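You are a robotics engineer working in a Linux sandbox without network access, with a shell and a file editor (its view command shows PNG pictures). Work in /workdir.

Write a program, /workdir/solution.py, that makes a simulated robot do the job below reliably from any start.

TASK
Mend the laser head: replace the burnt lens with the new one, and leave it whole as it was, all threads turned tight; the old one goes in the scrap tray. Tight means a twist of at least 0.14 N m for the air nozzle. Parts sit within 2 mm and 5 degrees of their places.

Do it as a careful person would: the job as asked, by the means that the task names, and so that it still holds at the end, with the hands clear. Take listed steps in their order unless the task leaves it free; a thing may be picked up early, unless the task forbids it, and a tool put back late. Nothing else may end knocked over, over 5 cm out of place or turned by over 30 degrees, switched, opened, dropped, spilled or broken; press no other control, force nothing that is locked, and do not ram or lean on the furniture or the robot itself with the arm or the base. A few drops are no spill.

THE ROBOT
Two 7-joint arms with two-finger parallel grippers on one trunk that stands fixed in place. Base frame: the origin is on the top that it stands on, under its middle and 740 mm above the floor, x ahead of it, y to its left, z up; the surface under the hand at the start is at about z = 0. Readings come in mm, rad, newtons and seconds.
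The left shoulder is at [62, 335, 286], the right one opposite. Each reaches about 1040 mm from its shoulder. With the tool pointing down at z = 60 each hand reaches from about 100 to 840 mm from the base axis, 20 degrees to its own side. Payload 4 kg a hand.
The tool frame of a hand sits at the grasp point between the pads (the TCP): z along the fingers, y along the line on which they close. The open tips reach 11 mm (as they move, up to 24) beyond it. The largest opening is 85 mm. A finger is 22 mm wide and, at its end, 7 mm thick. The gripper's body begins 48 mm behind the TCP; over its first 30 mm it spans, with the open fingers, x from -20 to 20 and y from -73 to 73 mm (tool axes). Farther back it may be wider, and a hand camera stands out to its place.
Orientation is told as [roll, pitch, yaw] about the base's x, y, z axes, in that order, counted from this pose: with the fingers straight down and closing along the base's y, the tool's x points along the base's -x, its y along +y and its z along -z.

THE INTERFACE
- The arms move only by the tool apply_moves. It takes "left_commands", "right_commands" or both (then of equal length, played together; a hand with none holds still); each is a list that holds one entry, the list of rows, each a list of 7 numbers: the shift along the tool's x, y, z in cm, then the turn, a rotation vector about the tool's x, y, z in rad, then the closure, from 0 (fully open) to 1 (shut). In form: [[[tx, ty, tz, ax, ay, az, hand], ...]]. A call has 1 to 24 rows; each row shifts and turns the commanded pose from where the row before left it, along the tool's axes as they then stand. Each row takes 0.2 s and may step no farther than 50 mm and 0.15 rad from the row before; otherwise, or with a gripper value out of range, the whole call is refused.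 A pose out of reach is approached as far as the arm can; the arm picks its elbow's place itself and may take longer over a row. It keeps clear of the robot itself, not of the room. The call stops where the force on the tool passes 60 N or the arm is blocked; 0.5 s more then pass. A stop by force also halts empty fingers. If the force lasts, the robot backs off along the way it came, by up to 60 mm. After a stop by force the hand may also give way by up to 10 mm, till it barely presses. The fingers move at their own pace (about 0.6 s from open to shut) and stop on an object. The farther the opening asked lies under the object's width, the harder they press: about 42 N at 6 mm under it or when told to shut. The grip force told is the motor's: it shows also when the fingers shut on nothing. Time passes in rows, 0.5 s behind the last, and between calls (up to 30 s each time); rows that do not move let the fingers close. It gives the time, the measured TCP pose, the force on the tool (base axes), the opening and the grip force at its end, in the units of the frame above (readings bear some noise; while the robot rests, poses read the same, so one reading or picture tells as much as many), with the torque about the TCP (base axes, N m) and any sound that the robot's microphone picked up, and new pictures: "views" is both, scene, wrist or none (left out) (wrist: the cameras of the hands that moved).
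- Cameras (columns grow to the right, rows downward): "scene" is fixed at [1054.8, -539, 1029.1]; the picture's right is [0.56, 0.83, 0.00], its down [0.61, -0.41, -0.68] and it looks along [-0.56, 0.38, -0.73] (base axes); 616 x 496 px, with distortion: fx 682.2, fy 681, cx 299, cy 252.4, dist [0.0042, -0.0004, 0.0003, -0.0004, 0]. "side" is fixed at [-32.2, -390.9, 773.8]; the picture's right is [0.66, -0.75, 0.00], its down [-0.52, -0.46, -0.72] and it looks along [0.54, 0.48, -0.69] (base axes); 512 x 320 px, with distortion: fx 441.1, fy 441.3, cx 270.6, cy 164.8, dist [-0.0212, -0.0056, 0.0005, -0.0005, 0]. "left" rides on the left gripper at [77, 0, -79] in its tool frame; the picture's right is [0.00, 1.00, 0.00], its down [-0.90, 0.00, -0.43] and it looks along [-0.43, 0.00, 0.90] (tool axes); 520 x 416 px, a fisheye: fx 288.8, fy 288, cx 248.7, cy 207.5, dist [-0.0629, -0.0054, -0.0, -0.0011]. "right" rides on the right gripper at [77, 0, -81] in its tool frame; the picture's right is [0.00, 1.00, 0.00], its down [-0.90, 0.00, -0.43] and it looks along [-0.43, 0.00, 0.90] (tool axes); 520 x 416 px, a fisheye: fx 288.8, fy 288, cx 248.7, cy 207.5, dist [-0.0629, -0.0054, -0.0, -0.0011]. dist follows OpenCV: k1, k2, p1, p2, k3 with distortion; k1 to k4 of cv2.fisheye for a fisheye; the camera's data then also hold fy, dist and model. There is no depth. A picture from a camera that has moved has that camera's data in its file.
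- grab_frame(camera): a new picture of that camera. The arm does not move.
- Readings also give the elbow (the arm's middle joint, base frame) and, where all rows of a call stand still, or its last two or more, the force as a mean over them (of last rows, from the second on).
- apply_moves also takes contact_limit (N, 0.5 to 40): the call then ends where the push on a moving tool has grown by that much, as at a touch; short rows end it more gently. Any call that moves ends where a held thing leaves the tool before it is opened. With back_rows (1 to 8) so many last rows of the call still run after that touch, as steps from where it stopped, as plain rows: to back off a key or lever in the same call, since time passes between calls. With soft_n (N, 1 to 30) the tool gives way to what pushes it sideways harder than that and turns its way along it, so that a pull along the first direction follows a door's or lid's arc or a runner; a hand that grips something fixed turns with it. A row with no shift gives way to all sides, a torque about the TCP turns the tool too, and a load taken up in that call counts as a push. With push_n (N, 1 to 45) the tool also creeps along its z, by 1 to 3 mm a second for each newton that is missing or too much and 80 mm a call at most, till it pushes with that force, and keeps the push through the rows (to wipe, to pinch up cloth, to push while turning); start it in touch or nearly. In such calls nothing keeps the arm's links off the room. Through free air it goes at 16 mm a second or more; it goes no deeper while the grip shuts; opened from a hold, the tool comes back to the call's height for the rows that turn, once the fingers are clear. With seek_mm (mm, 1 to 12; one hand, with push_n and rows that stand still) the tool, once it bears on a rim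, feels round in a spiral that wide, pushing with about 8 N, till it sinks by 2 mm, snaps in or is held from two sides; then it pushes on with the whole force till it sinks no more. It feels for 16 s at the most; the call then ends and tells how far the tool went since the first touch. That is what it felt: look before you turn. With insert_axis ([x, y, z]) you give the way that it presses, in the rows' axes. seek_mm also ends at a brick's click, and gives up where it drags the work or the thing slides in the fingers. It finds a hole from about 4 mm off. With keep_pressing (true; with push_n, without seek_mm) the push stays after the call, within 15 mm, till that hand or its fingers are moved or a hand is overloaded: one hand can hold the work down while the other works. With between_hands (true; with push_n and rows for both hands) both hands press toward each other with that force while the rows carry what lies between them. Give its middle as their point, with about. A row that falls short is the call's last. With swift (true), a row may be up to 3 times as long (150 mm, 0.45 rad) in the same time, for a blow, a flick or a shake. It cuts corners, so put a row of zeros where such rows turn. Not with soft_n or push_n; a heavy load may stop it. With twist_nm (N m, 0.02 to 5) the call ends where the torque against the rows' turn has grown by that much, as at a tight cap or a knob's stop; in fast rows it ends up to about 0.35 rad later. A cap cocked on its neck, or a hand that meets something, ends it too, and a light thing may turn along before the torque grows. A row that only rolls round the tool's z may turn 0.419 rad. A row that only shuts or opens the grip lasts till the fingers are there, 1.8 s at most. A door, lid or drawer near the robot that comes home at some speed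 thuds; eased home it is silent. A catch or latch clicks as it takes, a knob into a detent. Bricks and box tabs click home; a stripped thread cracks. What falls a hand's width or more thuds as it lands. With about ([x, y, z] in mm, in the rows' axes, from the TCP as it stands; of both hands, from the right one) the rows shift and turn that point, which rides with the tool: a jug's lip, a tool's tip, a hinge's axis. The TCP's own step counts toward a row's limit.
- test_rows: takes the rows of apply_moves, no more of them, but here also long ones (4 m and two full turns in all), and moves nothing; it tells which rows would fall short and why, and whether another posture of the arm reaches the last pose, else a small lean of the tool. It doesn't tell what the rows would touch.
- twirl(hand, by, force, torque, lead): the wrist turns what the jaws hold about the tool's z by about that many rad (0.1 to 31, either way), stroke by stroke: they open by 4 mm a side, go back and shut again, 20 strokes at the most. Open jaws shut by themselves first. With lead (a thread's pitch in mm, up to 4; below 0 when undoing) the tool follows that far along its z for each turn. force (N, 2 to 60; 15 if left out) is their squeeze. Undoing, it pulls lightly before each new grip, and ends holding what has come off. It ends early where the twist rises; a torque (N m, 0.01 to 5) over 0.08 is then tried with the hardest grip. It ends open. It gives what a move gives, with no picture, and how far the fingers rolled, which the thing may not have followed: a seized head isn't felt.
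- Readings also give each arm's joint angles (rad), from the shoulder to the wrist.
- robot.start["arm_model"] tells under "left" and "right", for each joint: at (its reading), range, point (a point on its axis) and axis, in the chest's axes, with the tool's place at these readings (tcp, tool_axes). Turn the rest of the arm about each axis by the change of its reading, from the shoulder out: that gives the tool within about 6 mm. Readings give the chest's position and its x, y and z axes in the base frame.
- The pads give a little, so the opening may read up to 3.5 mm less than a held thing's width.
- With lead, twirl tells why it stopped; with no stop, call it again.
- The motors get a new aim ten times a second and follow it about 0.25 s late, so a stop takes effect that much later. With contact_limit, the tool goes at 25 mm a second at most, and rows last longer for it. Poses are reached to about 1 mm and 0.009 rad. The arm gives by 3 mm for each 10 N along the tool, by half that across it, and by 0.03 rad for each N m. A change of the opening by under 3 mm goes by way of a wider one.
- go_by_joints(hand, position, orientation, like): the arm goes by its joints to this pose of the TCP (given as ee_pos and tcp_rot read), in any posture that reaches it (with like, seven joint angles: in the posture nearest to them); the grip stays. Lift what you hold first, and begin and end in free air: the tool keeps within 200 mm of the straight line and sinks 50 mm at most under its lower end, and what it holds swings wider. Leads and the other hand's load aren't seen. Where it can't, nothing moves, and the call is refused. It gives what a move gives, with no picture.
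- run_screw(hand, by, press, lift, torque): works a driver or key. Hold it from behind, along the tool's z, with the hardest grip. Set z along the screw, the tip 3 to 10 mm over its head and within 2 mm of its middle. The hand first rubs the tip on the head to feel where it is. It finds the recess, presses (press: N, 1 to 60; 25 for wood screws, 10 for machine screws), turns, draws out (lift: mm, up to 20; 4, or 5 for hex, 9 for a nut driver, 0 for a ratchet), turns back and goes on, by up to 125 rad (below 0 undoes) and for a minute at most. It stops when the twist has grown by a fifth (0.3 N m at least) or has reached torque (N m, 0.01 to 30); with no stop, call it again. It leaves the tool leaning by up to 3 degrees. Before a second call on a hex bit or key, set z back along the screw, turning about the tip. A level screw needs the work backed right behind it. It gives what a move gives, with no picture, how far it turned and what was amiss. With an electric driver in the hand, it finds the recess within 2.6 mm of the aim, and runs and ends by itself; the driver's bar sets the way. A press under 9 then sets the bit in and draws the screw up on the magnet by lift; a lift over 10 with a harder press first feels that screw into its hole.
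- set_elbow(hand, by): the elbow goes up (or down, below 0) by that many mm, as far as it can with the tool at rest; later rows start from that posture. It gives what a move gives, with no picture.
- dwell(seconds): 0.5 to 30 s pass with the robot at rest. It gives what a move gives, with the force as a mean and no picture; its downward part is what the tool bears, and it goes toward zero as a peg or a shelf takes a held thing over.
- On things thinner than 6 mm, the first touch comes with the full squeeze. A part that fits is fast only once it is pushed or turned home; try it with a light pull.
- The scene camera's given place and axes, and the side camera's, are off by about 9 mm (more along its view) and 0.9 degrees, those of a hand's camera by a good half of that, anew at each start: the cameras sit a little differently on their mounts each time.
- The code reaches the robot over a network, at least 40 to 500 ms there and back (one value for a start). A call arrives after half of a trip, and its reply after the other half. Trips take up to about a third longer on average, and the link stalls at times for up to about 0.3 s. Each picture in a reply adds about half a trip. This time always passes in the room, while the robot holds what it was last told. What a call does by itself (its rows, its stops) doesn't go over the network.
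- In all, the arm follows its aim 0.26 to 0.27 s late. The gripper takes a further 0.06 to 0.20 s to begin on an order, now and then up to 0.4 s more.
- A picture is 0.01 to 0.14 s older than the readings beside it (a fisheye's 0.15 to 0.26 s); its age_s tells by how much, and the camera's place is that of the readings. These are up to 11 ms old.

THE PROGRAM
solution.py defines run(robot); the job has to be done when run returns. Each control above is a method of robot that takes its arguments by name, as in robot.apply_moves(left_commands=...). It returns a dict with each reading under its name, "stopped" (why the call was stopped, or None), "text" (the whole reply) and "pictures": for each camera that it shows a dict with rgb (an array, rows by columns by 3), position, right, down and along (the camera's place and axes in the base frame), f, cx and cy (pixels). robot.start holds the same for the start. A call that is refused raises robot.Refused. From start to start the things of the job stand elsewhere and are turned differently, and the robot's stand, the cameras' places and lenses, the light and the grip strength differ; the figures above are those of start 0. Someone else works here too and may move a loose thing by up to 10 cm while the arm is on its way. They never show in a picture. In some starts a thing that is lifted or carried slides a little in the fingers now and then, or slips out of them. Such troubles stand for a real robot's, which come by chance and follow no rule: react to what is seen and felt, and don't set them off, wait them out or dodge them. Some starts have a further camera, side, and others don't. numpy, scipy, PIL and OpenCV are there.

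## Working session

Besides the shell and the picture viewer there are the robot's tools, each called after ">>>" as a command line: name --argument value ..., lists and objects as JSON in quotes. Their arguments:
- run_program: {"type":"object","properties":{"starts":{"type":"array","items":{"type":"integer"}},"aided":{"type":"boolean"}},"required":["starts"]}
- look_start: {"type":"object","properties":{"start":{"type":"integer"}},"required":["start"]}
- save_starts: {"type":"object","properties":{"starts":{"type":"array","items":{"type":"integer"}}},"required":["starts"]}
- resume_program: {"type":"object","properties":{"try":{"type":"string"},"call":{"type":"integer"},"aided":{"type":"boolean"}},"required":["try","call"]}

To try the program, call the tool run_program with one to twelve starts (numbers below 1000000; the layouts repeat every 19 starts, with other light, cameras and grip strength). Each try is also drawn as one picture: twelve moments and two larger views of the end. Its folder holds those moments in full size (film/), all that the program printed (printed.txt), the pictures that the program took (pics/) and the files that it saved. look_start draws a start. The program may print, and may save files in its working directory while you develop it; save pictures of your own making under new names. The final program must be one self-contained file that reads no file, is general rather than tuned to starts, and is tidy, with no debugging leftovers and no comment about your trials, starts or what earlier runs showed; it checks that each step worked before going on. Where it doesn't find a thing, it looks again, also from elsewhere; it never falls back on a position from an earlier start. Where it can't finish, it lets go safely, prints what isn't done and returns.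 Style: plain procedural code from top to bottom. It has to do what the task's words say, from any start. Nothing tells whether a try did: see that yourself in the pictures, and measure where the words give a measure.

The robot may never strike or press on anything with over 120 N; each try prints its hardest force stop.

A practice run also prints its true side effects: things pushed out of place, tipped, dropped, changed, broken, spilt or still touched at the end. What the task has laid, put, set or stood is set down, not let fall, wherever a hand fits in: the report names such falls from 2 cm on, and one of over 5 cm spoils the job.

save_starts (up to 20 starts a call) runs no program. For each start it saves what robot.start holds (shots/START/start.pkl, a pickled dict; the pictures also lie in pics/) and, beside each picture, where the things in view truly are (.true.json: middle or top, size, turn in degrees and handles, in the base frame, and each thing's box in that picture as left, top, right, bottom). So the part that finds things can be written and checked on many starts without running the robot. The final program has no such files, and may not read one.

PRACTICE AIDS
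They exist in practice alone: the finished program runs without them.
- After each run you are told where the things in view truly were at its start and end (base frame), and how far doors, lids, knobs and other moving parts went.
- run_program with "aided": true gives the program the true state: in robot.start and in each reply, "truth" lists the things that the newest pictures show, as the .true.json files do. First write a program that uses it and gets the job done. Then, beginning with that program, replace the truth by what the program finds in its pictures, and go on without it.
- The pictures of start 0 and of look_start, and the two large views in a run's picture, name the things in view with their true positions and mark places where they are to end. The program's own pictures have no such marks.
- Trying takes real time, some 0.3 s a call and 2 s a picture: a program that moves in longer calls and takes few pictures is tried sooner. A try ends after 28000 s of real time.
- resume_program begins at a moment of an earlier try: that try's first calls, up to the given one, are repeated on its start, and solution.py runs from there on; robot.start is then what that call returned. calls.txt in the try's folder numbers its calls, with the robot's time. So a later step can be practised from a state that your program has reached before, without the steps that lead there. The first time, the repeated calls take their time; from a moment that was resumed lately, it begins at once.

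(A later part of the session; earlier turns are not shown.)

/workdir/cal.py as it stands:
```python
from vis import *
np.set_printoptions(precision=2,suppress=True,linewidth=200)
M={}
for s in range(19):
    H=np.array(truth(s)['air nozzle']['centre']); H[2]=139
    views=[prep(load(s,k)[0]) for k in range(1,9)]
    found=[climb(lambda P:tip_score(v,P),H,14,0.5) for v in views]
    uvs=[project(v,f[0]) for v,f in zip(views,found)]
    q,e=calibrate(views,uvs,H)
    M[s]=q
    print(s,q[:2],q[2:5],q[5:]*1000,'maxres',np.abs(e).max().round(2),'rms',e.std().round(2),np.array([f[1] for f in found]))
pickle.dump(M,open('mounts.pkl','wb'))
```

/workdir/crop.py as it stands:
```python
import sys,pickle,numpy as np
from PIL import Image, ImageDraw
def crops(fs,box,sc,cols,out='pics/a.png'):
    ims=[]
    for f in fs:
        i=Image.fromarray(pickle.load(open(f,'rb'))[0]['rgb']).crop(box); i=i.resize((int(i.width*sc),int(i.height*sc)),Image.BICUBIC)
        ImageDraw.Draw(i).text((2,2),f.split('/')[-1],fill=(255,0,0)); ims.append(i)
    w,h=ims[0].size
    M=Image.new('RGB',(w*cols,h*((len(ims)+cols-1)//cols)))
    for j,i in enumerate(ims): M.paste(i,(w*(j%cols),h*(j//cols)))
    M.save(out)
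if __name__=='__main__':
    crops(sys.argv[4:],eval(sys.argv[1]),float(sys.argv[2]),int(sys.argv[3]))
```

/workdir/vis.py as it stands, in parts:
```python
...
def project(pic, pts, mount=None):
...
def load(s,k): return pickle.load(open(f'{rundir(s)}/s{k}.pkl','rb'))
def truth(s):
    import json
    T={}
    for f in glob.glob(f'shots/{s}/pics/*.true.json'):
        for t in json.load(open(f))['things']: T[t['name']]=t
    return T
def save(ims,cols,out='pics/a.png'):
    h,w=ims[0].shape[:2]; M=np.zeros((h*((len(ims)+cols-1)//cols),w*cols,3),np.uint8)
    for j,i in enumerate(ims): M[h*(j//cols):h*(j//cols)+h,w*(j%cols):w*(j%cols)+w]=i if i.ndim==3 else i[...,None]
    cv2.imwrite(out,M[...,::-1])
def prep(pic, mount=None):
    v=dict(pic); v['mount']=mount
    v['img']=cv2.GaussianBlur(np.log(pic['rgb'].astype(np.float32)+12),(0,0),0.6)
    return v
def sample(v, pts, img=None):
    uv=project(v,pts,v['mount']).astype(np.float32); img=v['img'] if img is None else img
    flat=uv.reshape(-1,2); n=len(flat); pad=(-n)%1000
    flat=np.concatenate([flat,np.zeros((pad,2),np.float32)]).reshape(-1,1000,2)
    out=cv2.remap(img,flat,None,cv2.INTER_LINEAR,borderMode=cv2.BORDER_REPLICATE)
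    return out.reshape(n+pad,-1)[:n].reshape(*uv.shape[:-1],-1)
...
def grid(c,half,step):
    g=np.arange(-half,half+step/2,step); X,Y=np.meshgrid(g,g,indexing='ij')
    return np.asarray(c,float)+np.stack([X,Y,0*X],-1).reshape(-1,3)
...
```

```bash
cd /workdir; python cal.py; python - <<'E'
from vis import *
for s in (0,5,7):
    for k in range(9):
        p,l,t=load(s,k); print(s,k,p.get('age_s'),l['t'],l['right_ee_pos'],l['right_tcp_rot'],np.round(p['position'],1))
print(p.keys())
E
```

```text
0 [321.06 -12.55] [-2.41  0.17  2.21] [-11.2  -12.4    5.81] maxres 0.54 rms 0.21 [0.68 0.45 0.55 0.73 0.4  0.67 0.9  1.19]
1 [237.2  228.51] [1.19 0.11 4.02] [ 11.92 -10.79   2.74] maxres 0.37 rms 0.18 [0.4  0.48 0.45 0.69 0.86 0.84 0.66 0.93]
2 [337.28 178.14] [-1.33 -4.35  2.09] [-10.71   3.35   0.11] maxres 1.55 rms 0.68 [0.55 0.66 0.53 0.7  0.59 1.   0.79 1.53]
3 [287.25 178.46] [6.22 0.17 7.33] [ -6.24 -11.01  11.89] maxres 0.75 rms 0.24 [0.42 0.65 0.52 0.69 0.86 0.94 0.68 1.52]
4 [321.93 -13.03] [-4.19  3.85 12.9 ] [ 3.52 -3.63 -3.32] maxres 0.77 rms 0.22 [0.9  0.7  0.53 0.79 0.78 0.63 0.99 2.13]
5 [237.39 129.7 ] [ 4.34 -3.09  4.76] [  7.05 -17.19   8.77] maxres 2.56 rms 0.95 [0.71 0.71 0.62 0.73 0.72 1.19 0.75 0.84]
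6 [236.71  28.81] [-0.46  3.01 -0.08] [-4.37 -0.04 -2.43] maxres 0.77 rms 0.25 [0.48 0.69 0.47 0.44 0.76 0.97 0.67 1.29]
7 [286.51 229.6 ] [ 2.17 -1.07  4.4 ] [ 1.9  -8.09 -6.6 ] maxres 3.67 rms 1.54 [0.62 0.97 0.62 0.73 0.86 1.08 0.6  1.17]
8 [236.81 128.28] [ 5.1   0.43 -1.08] [ 1.94  1.42 -4.03] maxres 1.72 rms 0.66 [0.37 0.41 0.43 0.65 0.81 0.7  0.6  1.08]
9 [237.01 128.51] [ -0.06  -5.1  -13.48] [-3.53  6.73  7.04] maxres 0.49 rms 0.23 [0.42 0.57 0.47 0.63 0.9  0.94 0.56 0.81]
10 [287.15 178.01] [ -0.09  -2.38 -10.11] [-5.21 -5.84 -1.77] maxres 1.47 rms 0.57 [0.51 0.52 0.6  0.57 0.81 1.06 0.7  0.9 ]
11 [471.8  -62.66] [6.46 8.03 4.25] [ 1.74  5.84 -1.82] maxres 0.45 rms 0.19 [0.64 0.56 0.48 0.52 0.79 0.62 0.8  2.03]
12 [571.11 -62.75] [ 1.4   5.92 -8.57] [-11.19   2.21  -8.25] maxres 1.67 rms 0.58 [0.73 0.47 0.51 0.58 0.88 0.79 1.17 1.57]
13 [471.63 -62.47] [ 4.97 -3.82 -0.5 ] [ -0.6  -13.26   7.73] maxres 0.69 rms 0.25 [0.37 0.39 0.15 0.36 0.3  0.51 0.58 1.33]
14 [337.27 178.2 ] [5.52 0.35 9.21] [ 2.5  -8.99 -4.75] maxres 0.6 rms 0.35 [0.88 1.21 0.89 0.91 1.15 1.32 0.86 1.6 ]
15 [471.74 -63.12] [ 0.74  3.51 -5.01] [ 1.58 -5.46 -8.01] maxres 0.96 rms 0.42 [0.56 0.48 0.47 0.47 0.67 0.62 0.88 1.04]
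16 [471.72 -63.05] [ 1.93  2.97 -0.1 ] [ -0.56 -13.15  18.23] maxres 1.29 rms 0.49 [0.86 0.72 0.59 0.49 0.87 0.84 1.04 1.41]
17 [287.04 178.55] [ 2.65  0.47 -5.96] [-0.36  7.56  6.57] maxres 0.46 rms 0.24 [0.54 0.7  0.51 0.62 0.74 1.03 0.69 0.44]
18 [237.44  28.42] [-1.75 -2.23  7.85] [ 5.15 -3.38 -1.05] maxres 0.83 rms 0.33 [0.62 0.88 0.56 0.53 0.69 1.24 0.74 1.79]
0 0 0.18 4.0 [322.4, -13.0, 341.3] [-0.004, -0.002, -0.023] [245.5 -11.2 423. ]
0 1 0.164 6.0 [322.1, -12.6, 247.8] [0.003, 0.003, -0.016] [245.  -11.1 330.2]
0 2 0.182 9.8 [321.9, -12.5, 251.0] [0.0, 0.002, -1.625] [325.7  64.5 333. ]
0 3 0.18 13.7 [321.5, -13.0, 249.5] [-0.002, 0.0, 3.063] [398.  -18.4 331.2]
0 4 0.168 15.7 [321.2, -14.6, 175.1] [-0.002, -0.002, 3.066] [397.7 -20.4 256.8]
0 5 0.176 19.5 [320.8, -51.0, 175.8] [0.009, -0.001, -1.615] [323.2  26.3 257.3]
0 6 0.171 21.1 [322.4, -11.9, 174.3] [-0.003, -0.008, -1.625] [326.5  65.3 255.8]
0 7 0.166 25.1 [321.5, -14.6, 174.9] [0.004, 0.0, -0.019] [244.2 -13.9 257. ]
0 8 0.19 27.1 [383.3, -15.6, 175.2] [0.005, 0.002, -0.021] [305.8 -14.1 257.3]
5 0 0.238 4.1 [238.1, 126.6, 339.9] [0.0, -0.003, 0.302] [164.7 104.  421.6]
5 1 0.24 5.9 [237.6, 127.8, 252.2] [-0.002, 0.002, 0.302] [164.5 105.5 334.3]
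5 2 0.234 9.0 [235.5, 129.5, 248.5] [-0.004, 0.003, -1.302] [215.6 204.  330.3]
5 3 0.235 12.2 [236.7, 127.9, 248.6] [0.004, 0.004, -2.895] [310.9 147.  330.8]
5 4 0.236 13.3 [237.4, 128.9, 173.3] [-0.003, 0.0, -2.895] [312.2 148.  255.3]
5 5 0.24 16.3 [247.8, 88.9, 176.7] [0.0, 0.002, -1.297] [226.8 163.  258.7]
5 6 0.221 17.2 [238.2, 126.6, 174.3] [0.0, -0.002, -1.3] [217.3 201.  256.2]
5 7 0.216 20.3 [235.6, 130.0, 176.0] [0.004, -0.001, 0.303] [162.1 106.9 257.7]
5 8 0.216 21.3 [294.8, 145.5, 176.3] [-0.002, 0.009, 0.3] [221.7 123.4 258.6]
7 0 0.241 3.2 [286.8, 226.3, 338.9] [0.0, -0.003, 0.283] [212.7 205.  420.2]
7 1 0.233 4.3 [286.9, 227.8, 251.8] [-0.004, 0.002, 0.285] [213.2 206.6 334. ]
7 2 0.244 7.4 [286.8, 228.9, 249.3] [-0.002, 0.002, -1.314] [267.6 303.6 331.4]
7 3 0.246 10.5 [287.1, 227.6, 250.0] [-0.007, 0.003, -2.918] [362.2 244.3 331.9]
7 4 0.228 11.6 [287.1, 228.0, 176.7] [0.0, -0.005, -2.915] [362.3 245.3 258.2]
7 5 0.229 14.8 [296.4, 190.8, 174.5] [0.004, -0.004, -1.311] [276.7 265.8 256.1]
7 6 0.254 15.8 [287.2, 227.2, 174.6] [0.002, -0.006, -1.314] [268.1 302.3 256.4]
7 7 0.255 18.9 [287.7, 228.5, 174.8] [0.005, 0.005, 0.279] [214.5 207.2 257.1]
7 8 0.237 20.0 [344.0, 245.0, 174.9] [-0.002, 0.002, 0.285] [270.6 224.  257. ]
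dict_keys(['position', 'right', 'down', 'along', 'f', 'cx', 'cy', 'fy', 'dist', 'model', 'age_s', 'rgb'])
```

View /workdir/start0/pics/000_scene.png

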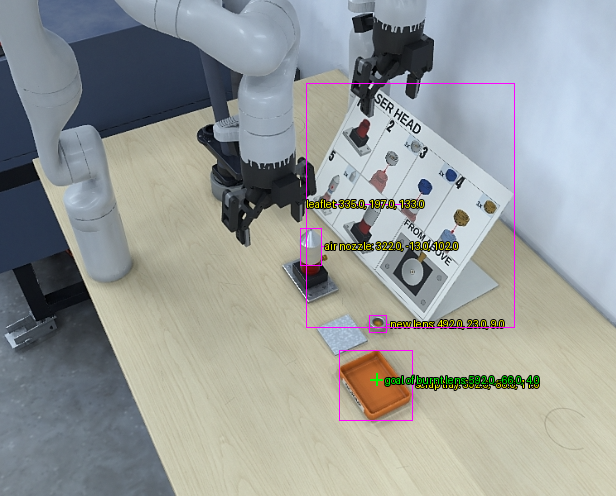

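```bash
cd /workdir; ls runs/008_start0/*.pkl runs/009_start0/*.pkl runs/010_start0/*.pkl runs/012_start0/*.pkl runs/006_start0/*.pkl| xargs -n1 basename | tr '\n' ' '; python crop.py "(160,150,340,330)" 1.6 5 runs/008_start0/d0{a,b,c,d,e}.pkl runs/008_start0/d1{a,b,c,d,e}.pkl runs/008_start0/d2{a,b,c}.pkl runs/009_start0/f{0,1,2,3,4}.pkl
```

```text
c0.pkl c1.pkl c2.pkl c3.pkl c4.pkl c5.pkl c6.pkl c7.pkl c8.pkl c9.pkl d0a.pkl d0b.pkl d0c.pkl d0d.pkl d0e.pkl d1a.pkl d1b.pkl d1c.pkl d1d.pkl d1e.pkl d2a.pkl d2b.pkl d2c.pkl d2d.pkl d2e.pkl e0.pkl e1.pkl e2.pkl e3.pkl e4.pkl e5.pkl f0.pkl f1.pkl f2.pkl f3.pkl f4.pkl g0.pkl g1a.pkl g1b.pkl g2a.pkl g2b.pkl g3.pkl g4.pkl g5.pkl g6.pkl h0.pkl h1.pkl h10.pkl h11.pkl h12.pkl h13.pkl h14.pkl h15.pkl h2.pkl h3.pkl h4.pkl h5.pkl h6.pkl h7.pkl h8.pkl h9.pkl 
```

View /workdir/pics/a.png

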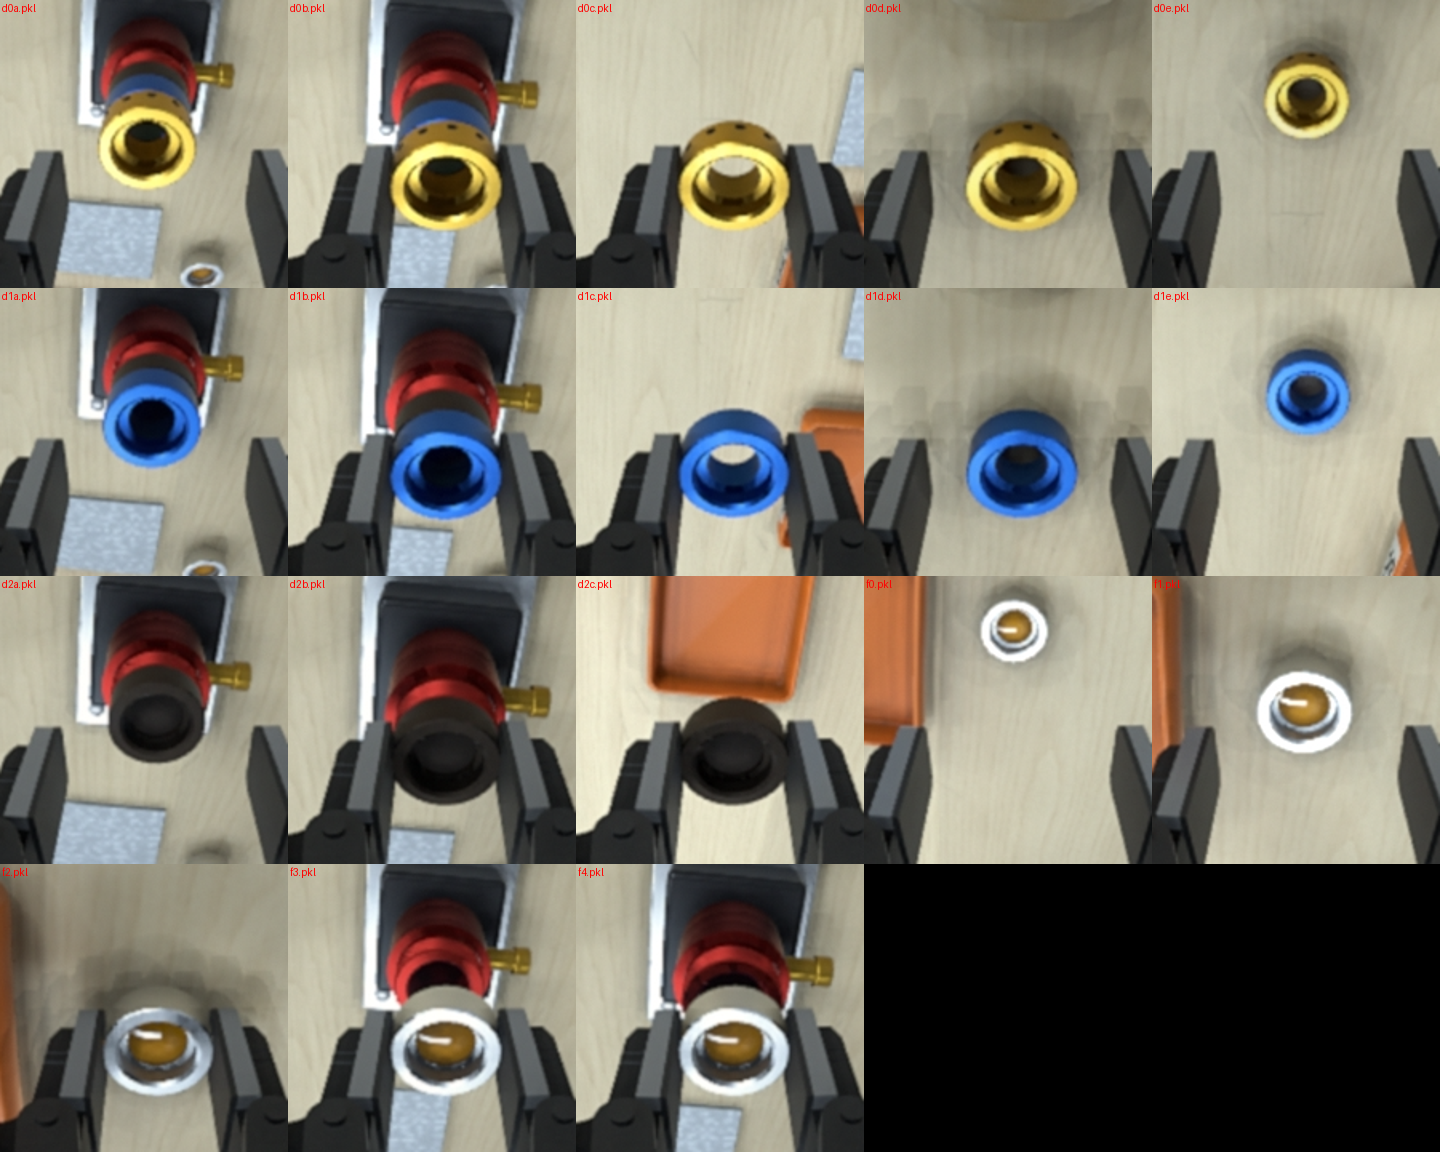

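>>> save_starts --starts '[19,20,21,22,23,24,25,26,27,28,29,30,31,32,33,34,35,36,37]'

```text
shots/19: start.pkl, pics/000_scene.true.json, pics/000_right.true.json, pics/000_left.true.json, pics/000_side.true.json
shots/20: start.pkl, pics/000_scene.true.json, pics/000_right.true.json, pics/000_left.true.json, pics/000_side.true.json
shots/21: start.pkl, pics/000_scene.true.json, pics/000_right.true.json, pics/000_left.true.json, pics/000_side.true.json
shots/22: start.pkl, pics/000_scene.true.json, pics/000_right.true.json, pics/000_left.true.json, pics/000_side.true.json
shots/23: start.pkl, pics/000_scene.true.json, pics/000_right.true.json, pics/000_left.true.json, pics/000_side.true.json
shots/24: start.pkl, pics/000_scene.true.json, pics/000_right.true.json, pics/000_left.true.json, pics/000_side.true.json
shots/25: start.pkl, pics/000_scene.true.json, pics/000_right.true.json, pics/000_left.true.json, pics/000_side.true.json
shots/26: start.pkl, pics/000_scene.true.json, pics/000_right.true.json, pics/000_left.true.json, pics/000_side.true.json
shots/27: start.pkl, pics/000_scene.true.json, pics/000_right.true.json, pics/000_left.true.json, pics/000_side.true.json
shots/28: start.pkl, pics/000_scene.true.json, pics/000_right.true.json, pics/000_left.true.json, pics/000_side.true.json
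shots/29: start.pkl, pics/000_scene.true.json, pics/000_right.true.json, pics/000_left.true.json, pics/000_side.true.json
shots/30: start.pkl, pics/000_scene.true.json, pics/000_right.true.json, pics/000_left.true.json, pics/000_side.true.json
shots/31: start.pkl, pics/000_scene.true.json, pics/000_right.true.json, pics/000_left.true.json, pics/000_side.true.json
shots/32: start.pkl, pics/000_scene.true.json, pics/000_right.true.json, pics/000_left.true.json, pics/000_side.true.json
shots/33: start.pkl, pics/000_scene.true.json, pics/000_right.true.json, pics/000_left.true.json, pics/000_side.true.json
shots/34: start.pkl, pics/000_scene.true.json, pics/000_right.true.json, pics/000_left.true.json, pics/000_side.true.json
shots/35: start.pkl, pics/000_scene.true.json, pics/000_right.true.json, pics/000_left.true.json, pics/000_side.true.json
shots/36: start.pkl, pics/000_scene.true.json, pics/000_right.true.json, pics/000_left.true.json, pics/000_side.true.json
shots/37: start.pkl, pics/000_scene.true.json, pics/000_right.true.json, pics/000_left.true.json, pics/000_side.true.json
```

```bash
cd /workdir; python - <<'E'
from vis import *
for s in range(38):
    T=truth(s); st=pickle.load(open(f'shots/{s}/start.pkl','rb'))
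    f=lambda n:(' '.join('%4d'%v for v in T[n]['centre']) if n in T else '      -       ')
    print('%2d'%s,'H',f('air nozzle'),'L',f('new lens'),'T',f('scrap tray'),'%4s'%T.get('scrap tray',{}).get('turn','')  ,'F',f('leaflet'),'|',np.round(st['left_ee_pos']).astype(int),np.round(st['right_ee_pos']).astype(int),'side' in st['pictures'])
for j in st['arm_model']['right']['joints'] if 'joints' in st['arm_model']['right'] else st['arm_model']['right']: print(j)
print(T['scrap tray'])
E
ls runs/016_start0 runs/016_start0/pics | head -30
```

```text
 0 H  322  -13  102 L  492   23    9 T  592  -66   11      F  335  197  133 | [358 115 397] [ 430 -164  322] True
 1 H  237  228  102 L  341  183    9 T  183  -42   11      F  521  139  133 | [388 492 336] [374  38 345] True
 2 H  337  178  102 L  211  145    9 T  283  -92   11      F  559  246  133 | [407 361 340] [374  40 356] True
 3 H  287  178  102 L  350  171    9 T  233  -92   11      F  499  120  133 | [424 462 392] [460   1 381] True
 4 H  322  -13  102 L  487   46    9 T  592  -67   11      F  469  222  133 | [437 143 316] [ 412 -205  394] True
 5 H  237  128  102 L  163   64    9 T  183 -142   11      F  503   14  133 | [357 289 349] [376 -19 294] True
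 6 H  237   28  102 L  217  138    9 T  131 -173   11      F  498   23  133 | [330 181 371] [364 -95 348] True
 7 H  287  228  102 L  381  208    9 T  253  -19   11      F  546  248  133 | [410 554 371] [370  69 388] True
 8 H  237  128  102 L   90  -60    9 T  127   79   11      F  485  150  133 | [394 488 379] [375  33 374] True
 9 H  237  128  102 L  303  -55    9 T  183 -142   11      F  482   98  133 | [471 414 352] [376 -22 355] True
10 H  287  178  102 L  223   15   13 T  233  -92   11      F  509  112  133 | [439 448 399] [374  39 294] True
11 H  472  -63  102 L  606  -51   11 T       -             F  417  188  133 | [360 109 395] [ 326 -188  415] True
12 H  572  -63  102 L  497  -17    9 T       -             F  624  182  133 | [366  88 371] [ 458 -293  323] True
13 H  472  -63  102 L  643  -19    9 T       -             F  535  136  133 | [369  74 418] [ 458 -292  342] True
14 H  337  178  102 L  222  137    9 T  284  -56   11      F  578  244  133 | [421 430 323] [374  37 333] True
15 H  472  -63  102 L  587 -162    9 T       -             F  407  157  133 | [439 136 332] [ 390 -243  391] True
16 H  472  -63  102 L  575   48    9 T       -             F  518  191  133 | [423 180 346] [ 315 -206  396] True
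17 H  287  178  102 L  148   70    9 T  223  -57   11      F  481  200  133 | [393 460 359] [460  15 361] True
18 H  237   28  102 L   37 -113    9 T       -             F  517  -71  133 | [364  97 418] [ 319 -199  416] True
19 H  322  -13  102 L  492   23    9 T  592  -67   11      F  335  197  133 | [435 150 356] [ 415 -199  386] True
20 H  237  228  102 L  341  183    9 T  183  -42   11      F  521  139  133 | [405 425 331] [375  25 294] True
21 H  337  178  102 L  211  145    9 T  283  -92   11      F  559  246  133 | [380 485 395] [376  -9 347] True
22 H  287  178  102 L  350  171    9 T  233  -92   11      F  499  120  133 | [408 525 336] [376 -16 330] True
23 H  322  -13  102 L  487   46    9 T       -             F  469  222  133 | [428 166 370] [ 346 -148  407] True
24 H  237  128  102 L  163   64    9 T  183 -142   11      F  503   14  133 | [390 378 359] [376  11 294] True
25 H  237   28  102 L  217  138    9 T  131 -173   11      F  498   23  133 | [344 154 401] [ 355 -125  386] True
26 H  287  228  102 L  381  208    9 T  253  -19   11      F  546  248  133 | [413 472 354] [375  34 315] True
27 H  237  128  102 L   90  -60    9 T  127   79   11      F  485  150  133 | [444 443 372] [375  26 294] True
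28 H  237  128  102 L  303  -55    9 T  183 -142   11      F  482   98  133 | [441 318 355] [374 -36 339] True
29 H  287  178  102 L  223   15   13 T  233  -92   11      F  509  112  133 | [430 456 391] [460   2 373] True
30 H  472  -63  102 L  606  -51   11 T       -             F  417  188  133 | [366  89 413] [ 332 -176  392] True
31 H  572  -63  102 L  497  -17    9 T       -             F  624  182  133 | [431 160 334] [ 382 -256  382] True
32 H  472  -63  102 L  643  -19    9 T       -             F  535  136  133 | [350 137 418] [ 393 -240  379] True
33 H  337  178  102 L  222  137    9 T  284  -56   11      F  578  244  133 | [375 450 405] [374  38 377] True
34 H  472  -63  102 L  587 -162    9 T       -             F  407  157  133 | [370  68 396] [ 464 -284  334] True
35 H  472  -63  102 L  575   48    9 T  703  -64   11      F  518  191  133 | [357 118 374] [ 481 -253  315] True
36 H  287  178  102 L  148   70    9 T  223  -57   11      F  481  200  133 | [389 380 341] [374  37 318] True
37 H  237   28  102 L   37 -113    9 T       -             F  517  -71  133 | [362 103 357] [ 413 -203  368] True
at
range
point
axis
slides
tcp
tool_axes
runs/016_start0:
calls.txt
film
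film.png
pics
printed.txt
s0.pkl
s1.pkl
s2.pkl
s3.pkl
s4.pkl
s5.pkl
s6.pkl
s7.pkl
s8.pkl
solution.py

runs/016_start0/pics:
000_left.json
000_left.png
000_right.json
000_right.png
000_scene.json
000_scene.png
000_side.json
000_side.png
003_right.json
003_right.png
006_right.json
006_right.pngTraceback (most recent call last):
  File "<stdin>", line 7, in <module>
KeyError: 'scrap tray'
```

```bash
cd /workdir; python - <<'E'
from vis import *
st=pickle.load(open('shots/0/start.pkl','rb'))
m=st['arm_model']['right']; print(m['range']); print(st['arm_model']['left']['range']); print(truth(0)['scrap tray'])
ims=[load(s,0)[0]['rgb'] for s in (0,1,3,6,8,10,11,12,13,18,15,7)]
save([cv2.resize(i,None,fx=0.75,fy=0.75,interpolation=cv2.INTER_AREA) for i in ims],4)
E
```

```text
[[-3.05433, 3.05433], [-2.19911, 2.19911], [-3.05433, 3.05433], [0.03491, 2.53073], [-3.05433, 3.05433], [-2.04204, 2.04204], [-3.05433, 3.05433]]
[[-3.05433, 3.05433], [-2.19911, 2.19911], [-3.05433, 3.05433], [0.03491, 2.53073], [-3.05433, 3.05433], [-2.04204, 2.04204], [-3.05433, 3.05433]]
{'name': 'scrap tray', 'centre': [592.0, -66.0, 11.0], 'size': [110.0, 85.0, 22.0], 'yaw': -6.0, 'tilt': 0, 'foot_top_z': [0.0, 22.0], 'box': [139, 217, 182, 270]}
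```

View /workdir/pics/a.png

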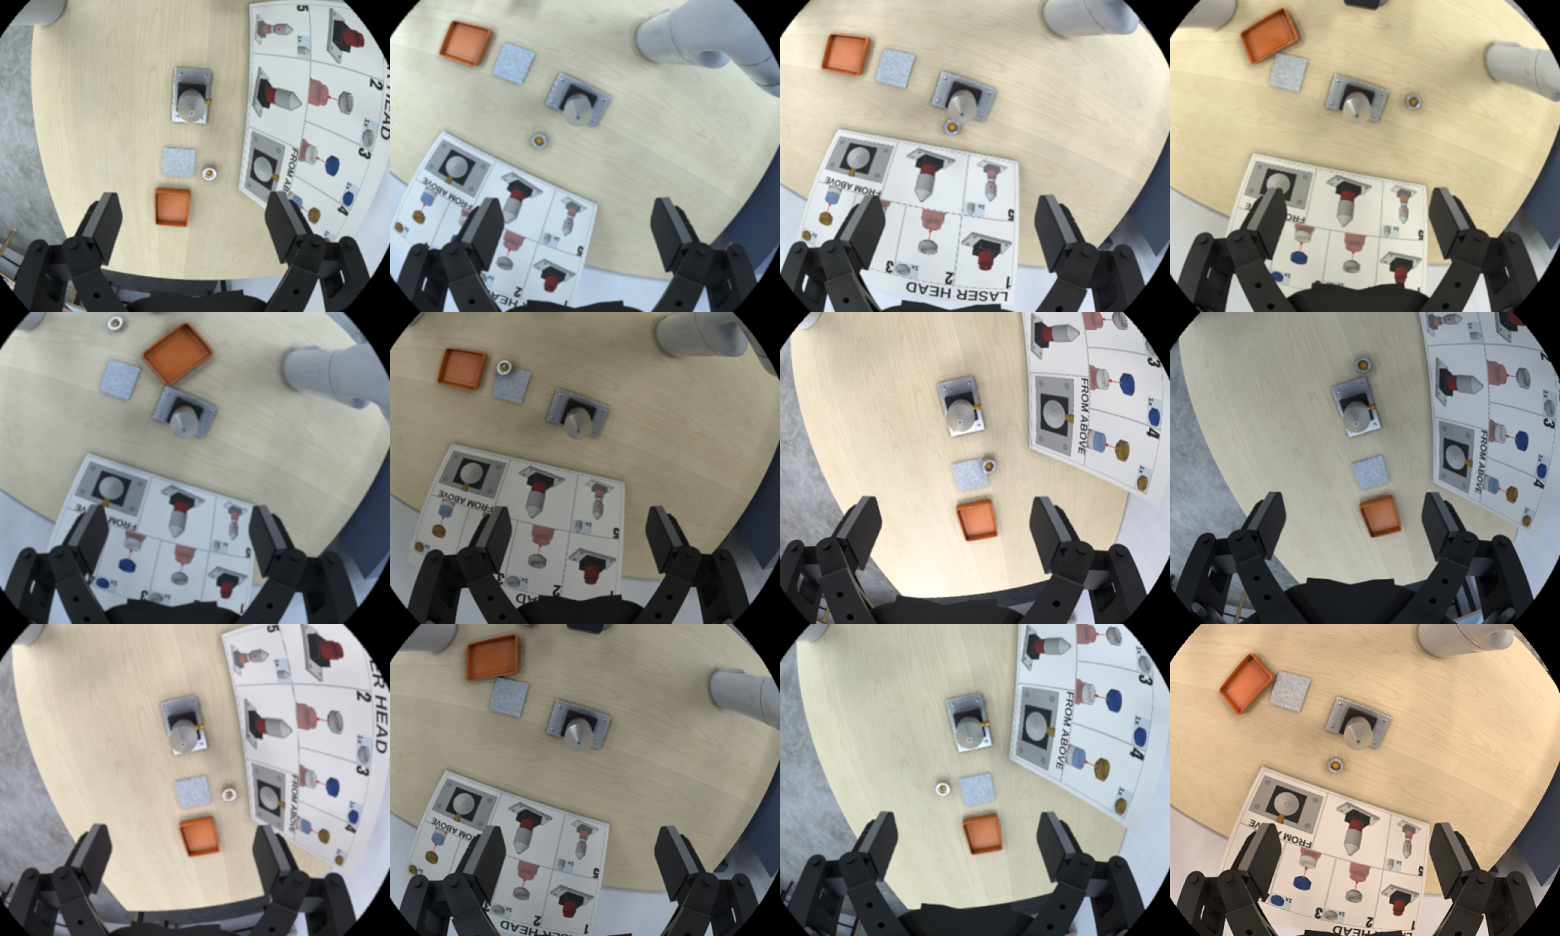

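```bash
cd /workdir; cat > t1.py <<'E'
from vis import *
np.set_printoptions(precision=2,suppress=True,linewidth=200)
TONE=np.array([[1/3,1/3,1/3],[1,0,-1],[-.5,1,-.5]],np.float32)
def table_tone(v):
    P=grid([350,0,0],350,10)
    uv=project(v,P); d=P-v['position']; c=d@np.array(v['along'])/np.linalg.norm(d,axis=1)
    h,w=v['img'].shape[:2]
    ok=(c>0.65)&(uv[:,0]>0)&(uv[:,0]<w)&(uv[:,1]>0)&(uv[:,1]<h)
    t=sample(v,P[ok])@TONE.T
    t=t[t[:,0]>np.percentile(t[:,0],90)-0.6]
    ref=np.array([0,np.percentile(t[:,1],75),np.median(t[:,2])])
    for i in range(4):
        near=np.abs(t[:,1:]-ref[1:]).max(1)<0.06
        ref=np.median(t[near],0)
    return ref,near.mean()
if __name__=='__main__':
  for s in range(19):
    R=[table_tone(prep(load(s,k)[0])) for k in range(9)]
    st=pickle.load(open(f'shots/{s}/start.pkl','rb'))
    r0=table_tone(prep(st['pictures']['right']))
    A=np.array([r[0] for r in R])
    print(s,r0[0],round(r0[1],2),'|',A.mean(0),np.ptp(A,axis=0),np.array([r[1] for r in R]).min().round(2),'| scene',table_tone(prep(st['pictures']['scene']))[0])
E
python t1.py
```

```text
0 [5.28 0.15 0.05] 0.76 | [5.3  0.14 0.05] [0.16 0.01 0.  ] 0.64 | scene [5.21 0.13 0.05]
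1 [5.33 0.05 0.05] 0.61 | [5.29 0.05 0.05] [0.13 0.01 0.  ] 0.49 | scene [5.19 0.07 0.06]
2 [5.12 0.25 0.04] 0.75 | [5.13 0.25 0.04] [0.14 0.02 0.  ] 0.52 | scene [5.12 0.26 0.03]
3 [5.26 0.15 0.04] 0.5 | [5.28 0.15 0.04] [0.13 0.02 0.  ] 0.36 | scene [5.23 0.2  0.05]
4 [5.38 0.21 0.07] 0.71 | [5.3  0.21 0.07] [0.16 0.01 0.  ] 0.7 | scene [5.23 0.19 0.06]
5 [5.1  0.19 0.07] 0.51 | [5.11 0.19 0.07] [0.12 0.01 0.  ] 0.56 | scene [5.18 0.18 0.04]
6 [5.2  0.28 0.07] 0.53 | [5.22 0.28 0.07] [0.15 0.01 0.  ] 0.52 | scene [5.22 0.22 0.08]
7 [5.22 0.38 0.04] 0.75 | [5.25 0.38 0.04] [0.17 0.02 0.  ] 0.51 | scene [5.41 0.32 0.05]
8 [5.28 0.05 0.04] 0.58 | [5.19 0.05 0.04] [0.15 0.01 0.  ] 0.45 | scene [5.14 0.1  0.05]
9 [5.25 0.16 0.03] 0.53 | [5.22 0.17 0.03] [0.13 0.01 0.  ] 0.46 | scene [5.32 0.19 0.03]
10 [4.94 0.21 0.06] 0.56 | [4.97 0.21 0.06] [0.13 0.02 0.  ] 0.41 | scene [5.04 0.25 0.06]
11 [5.38 0.17 0.03] 0.64 | [5.39 0.17 0.03] [0.12 0.01 0.  ] 0.59 | scene [5.36 0.11 0.04]
12 [5.22 0.09 0.04] 0.81 | [5.09 0.08 0.04] [0.13 0.01 0.  ] 0.73 | scene [5.21 0.13 0.04]
13 [5.31 0.17 0.02] 0.7 | [5.29 0.16 0.02] [0.14 0.02 0.  ] 0.6 | scene [5.33 0.12 0.04]
14 [5.18 0.26 0.04] 0.76 | [5.21 0.26 0.04] [0.13 0.01 0.  ] 0.58 | scene [5.21 0.25 0.04]
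15 [5.31 0.1  0.05] 0.64 | [5.32 0.09 0.05] [0.12 0.01 0.  ] 0.62 | scene [5.19 0.16 0.05]
16 [5.03 0.3  0.05] 0.72 | [5.08 0.29 0.05] [0.18 0.01 0.  ] 0.67 | scene [5.17 0.19 0.06]
17 [5.28 0.01 0.08] 0.59 | [5.28 0.02 0.08] [0.14 0.01 0.  ] 0.4 | scene [5.04 0.28 0.05]
18 [5.01 0.15 0.04] 0.61 | [5.02 0.15 0.04] [0.1  0.01 0.  ] 0.6 | scene [5.17 0.17 0.04]
```

```bash
cd /workdir; cat > t2.py <<'E'
from t1 import *
def mk(pic,mount=None,ref=None):
    v=prep(pic,mount); v['ref']=table_tone(v)[0] if ref is None else ref
    t=v['tone']=(v['img']@TONE.T-v['ref']).astype(np.float32)
    s=cv2.GaussianBlur(t,(0,0),1.0)
    v['wood']=((np.abs(s[...,1]-0.02)<0.11)&(np.abs(s[...,2])<0.05)&(s[...,0]>-0.7)).astype(np.float32)
    return v
def seen(v,P):
    uv=project(v,P,v['mount']); d=P-v['position']; c=d@np.array(v['along'])/np.linalg.norm(d,axis=-1)
    h,w=v['img'].shape[:2]
    return (c>0.55)&(uv[...,0]>0)&(uv[...,0]<w-1)&(uv[...,1]>0)&(uv[...,1]<h-1)
def heads(views):
    g=grid([400,0,0],500,6); n=int(len(g)**.5); G=g.reshape(n,n,3)
    wood=np.max([sample(v,G,v['wood'])[...,0]*seen(v,G) for v in views],0)
    r=np.hypot(*np.mgrid[-15:16,-15:16])*6
    k=((r>72)&(r<90)).astype(np.float32); around=cv2.filter2D(wood,-1,k/k.sum())
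    k=(r<30).astype(np.float32); k/=k.sum(); under=1-cv2.filter2D(wood,-1,k)
    dark=[];red=[]
    for v in views:
        t=v['tone']
        d=((t[...,0]<-0.9)).astype(np.float32); rr=((t[...,2]<-0.25)&(t[...,1]>0.3)&(t[...,0]<-0.5)).astype(np.float32)
        dark.append(cv2.filter2D(sample(v,G+[0,0,25],d)[...,0]*seen(v,G),-1,k))
        red.append(cv2.filter2D(sample(v,G+[0,0,50],rr)[...,0]*seen(v,G),-1,k))
    s=around**2*under*(np.sqrt(np.clip(dark,0,.5)).mean(0))*(0.1+np.sqrt(np.clip(red,0,.2)).mean(0))
    out=[]
    for i in range(3):
        j=np.unravel_index(np.argmax(s),s.shape); out.append((G[j][:2],s[j])); s[np.linalg.norm(G-G[j],axis=-1)<80]=0
    return out,wood
if __name__=='__main__':
  ims=[]
  for s in range(38):
    st=pickle.load(open(f'shots/{s}/start.pkl','rb')); H=np.array(truth(s)['air nozzle']['centre'][:2])
    o=[]
    for cams in (('scene','left','right','side'),('scene','left','right')):
        c,w=heads([mk(st['pictures'][k]) for k in cams if k in st['pictures']])
        o.append((int(np.linalg.norm(c[0][0]-H)),round(float(c[0][1]),3),round(float(c[1][1]),3)))
    print(s,o); ims.append((w[::-1,::-1]*255).astype(np.uint8))
  save(ims,8)
E
python t2.py
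```

```text
0 [(13, 0.132, 0.048), (12, 0.144, 0.046)]
1 [(4, 0.249, 0.05), (4, 0.257, 0.054)]
2 [(11, 0.25, 0.045), (11, 0.23, 0.049)]
3 [(15, 0.19, 0.038), (15, 0.171, 0.042)]
4 [(16, 0.262, 0.048), (16, 0.232, 0.051)]
5 [(16, 0.186, 0.047), (4, 0.149, 0.056)]
6 [(7, 0.143, 0.05), (5, 0.106, 0.052)]
7 [(8, 0.331, 0.054), (8, 0.316, 0.053)]
8 [(9, 0.099, 0.044), (22, 0.157, 0.047)]
9 [(10, 0.173, 0.04), (10, 0.141, 0.041)]
10 [(3, 0.27, 0.042), (3, 0.257, 0.046)]
11 [(9, 0.153, 0.043), (14, 0.235, 0.046)]
12 [(18, 0.379, 0.049), (18, 0.377, 0.046)]
13 [(9, 0.285, 0.054), (9, 0.293, 0.056)]
14 [(6, 0.331, 0.047), (6, 0.318, 0.055)]
15 [(10, 0.277, 0.046), (21, 0.299, 0.05)]
16 [(8, 0.269, 0.044), (15, 0.329, 0.045)]
17 [(12, 0.282, 0.037), (6, 0.286, 0.04)]
18 [(6, 0.243, 0.032), (6, 0.21, 0.03)]
19 [(8, 0.196, 0.037), (10, 0.244, 0.049)]
20 [(4, 0.219, 0.047), (4, 0.303, 0.056)]
21 [(12, 0.217, 0.048), (16, 0.185, 0.044)]
22 [(3, 0.186, 0.032), (6, 0.288, 0.047)]
23 [(16, 0.167, 0.043), (17, 0.126, 0.047)]
24 [(7, 0.275, 0.058), (7, 0.28, 0.057)]
25 [(12, 0.22, 0.048), (6, 0.181, 0.06)]
26 [(5, 0.369, 0.053), (5, 0.362, 0.053)]
27 [(11, 0.208, 0.03), (11, 0.19, 0.021)]
28 [(5, 0.252, 0.049), (5, 0.235, 0.046)]
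29 [(3, 0.225, 0.048), (6, 0.206, 0.047)]
30 [(27, 0.104, 0.04), (27, 0.142, 0.032)]
31 [(9, 0.303, 0.037), (22, 0.385, 0.035)]
32 [(11, 0.316, 0.041), (11, 0.303, 0.044)]
33 [(1, 0.161, 0.041), (1, 0.147, 0.049)]
34 [(19, 0.066, 0.026), (19, 0.062, 0.018)]
35 [(6, 0.332, 0.049), (6, 0.324, 0.051)]
36 [(3, 0.273, 0.03), (3, 0.259, 0.038)]
37 [(5, 0.203, 0.042), (5, 0.182, 0.052)]
```

View /workdir/pics/a.png

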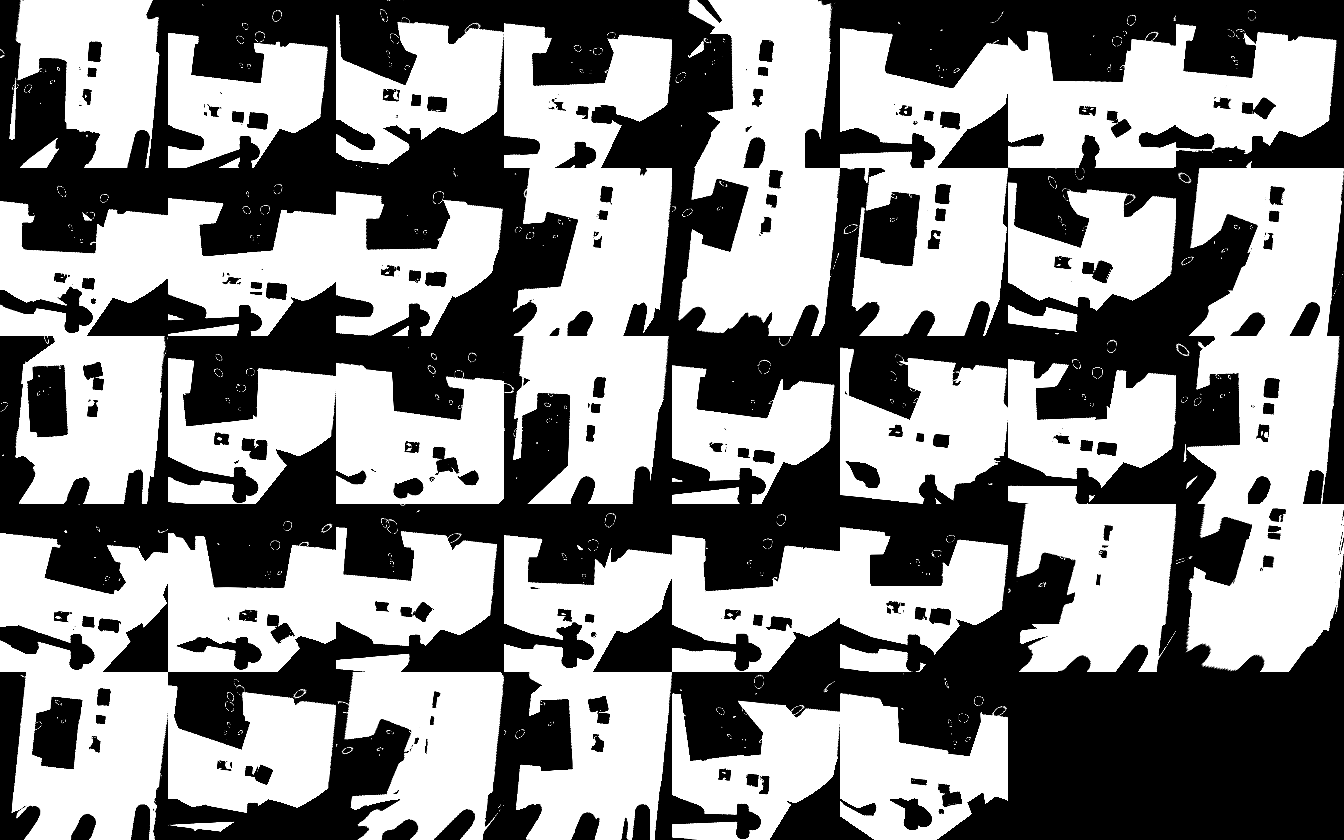

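```bash
cd /workdir; python crop.py "(130,110,370,416)" 1.3 5 runs/006_start0/c{0,1,2,3,4,5,6,7,8,9}.pkl runs/010_start0/g{3,4,5,6}.pkl runs/016_start0/s7.pkl; python - <<'E'
import pickle,glob
for f in [f'runs/006_start0/c{i}.pkl' for i in range(10)]+[f'runs/010_start0/g{i}.pkl' for i in (3,4,5,6)]:
    p,l,t=pickle.load(open(f,'rb')); print(f[-6:],l['right_ee_pos'],l['right_tcp_rot'][2],l['right_grip_width'],[(x['centre'],x['tilt']) for x in t or [] if 'nozzle' in x['name']])
E
```

```text
c0.pkl [321.6, -13.8, 183.7] 0.026 40.4 [([321.0, -14.0, 179.0], 0)]
c1.pkl [320.9, -149.4, 42.2] -0.005 40.4 [([321.0, -149.0, 37.0], 0)]
c2.pkl [323.3, -150.3, 181.1] 0.002 85.2 [([322.0, -150.0, 37.0], 0)]
c3.pkl [320.4, -13.7, 159.5] 0.002 85.2 [([322.0, -150.0, 37.0], 0)]
c4.pkl [322.5, -12.6, 159.1] 1.571 85.2 [([322.0, -150.0, 37.0], 0)]
c5.pkl [321.3, -12.4, 157.5] -1.569 85.2 [([322.0, -150.0, 37.0], 0)]
c6.pkl [373.5, -12.3, 134.5] -0.005 85.2 [([322.0, -150.0, 37.0], 0)]
c7.pkl [320.0, -13.6, 115.8] 0.002 85.2 [([322.0, -150.0, 37.0], 0)]
c8.pkl [323.1, -12.0, 170.8] 0.002 85.2 [([322.0, -150.0, 37.0], 0)]
c9.pkl [323.1, -12.0, 170.8] 0.002 85.2 [([322.0, -150.0, 37.0], 0)]
g3.pkl [322.0, -149.0, 108.3] 0.002 68.3 [([322.0, -150.0, 37.0], 0)]
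g4.pkl [320.9, -14.0, 174.4] 0.002 40.4 [([321.0, -15.0, 170.0], 0)]
g5.pkl [321.7, -13.3, 158.2] 0.002 40.4 [([322.0, -13.0, 154.0], 0)]
g6.pkl [321.4, -13.0, 109.7] 0.002 40.4 [([322.0, -13.0, 105.0], 0)]
```

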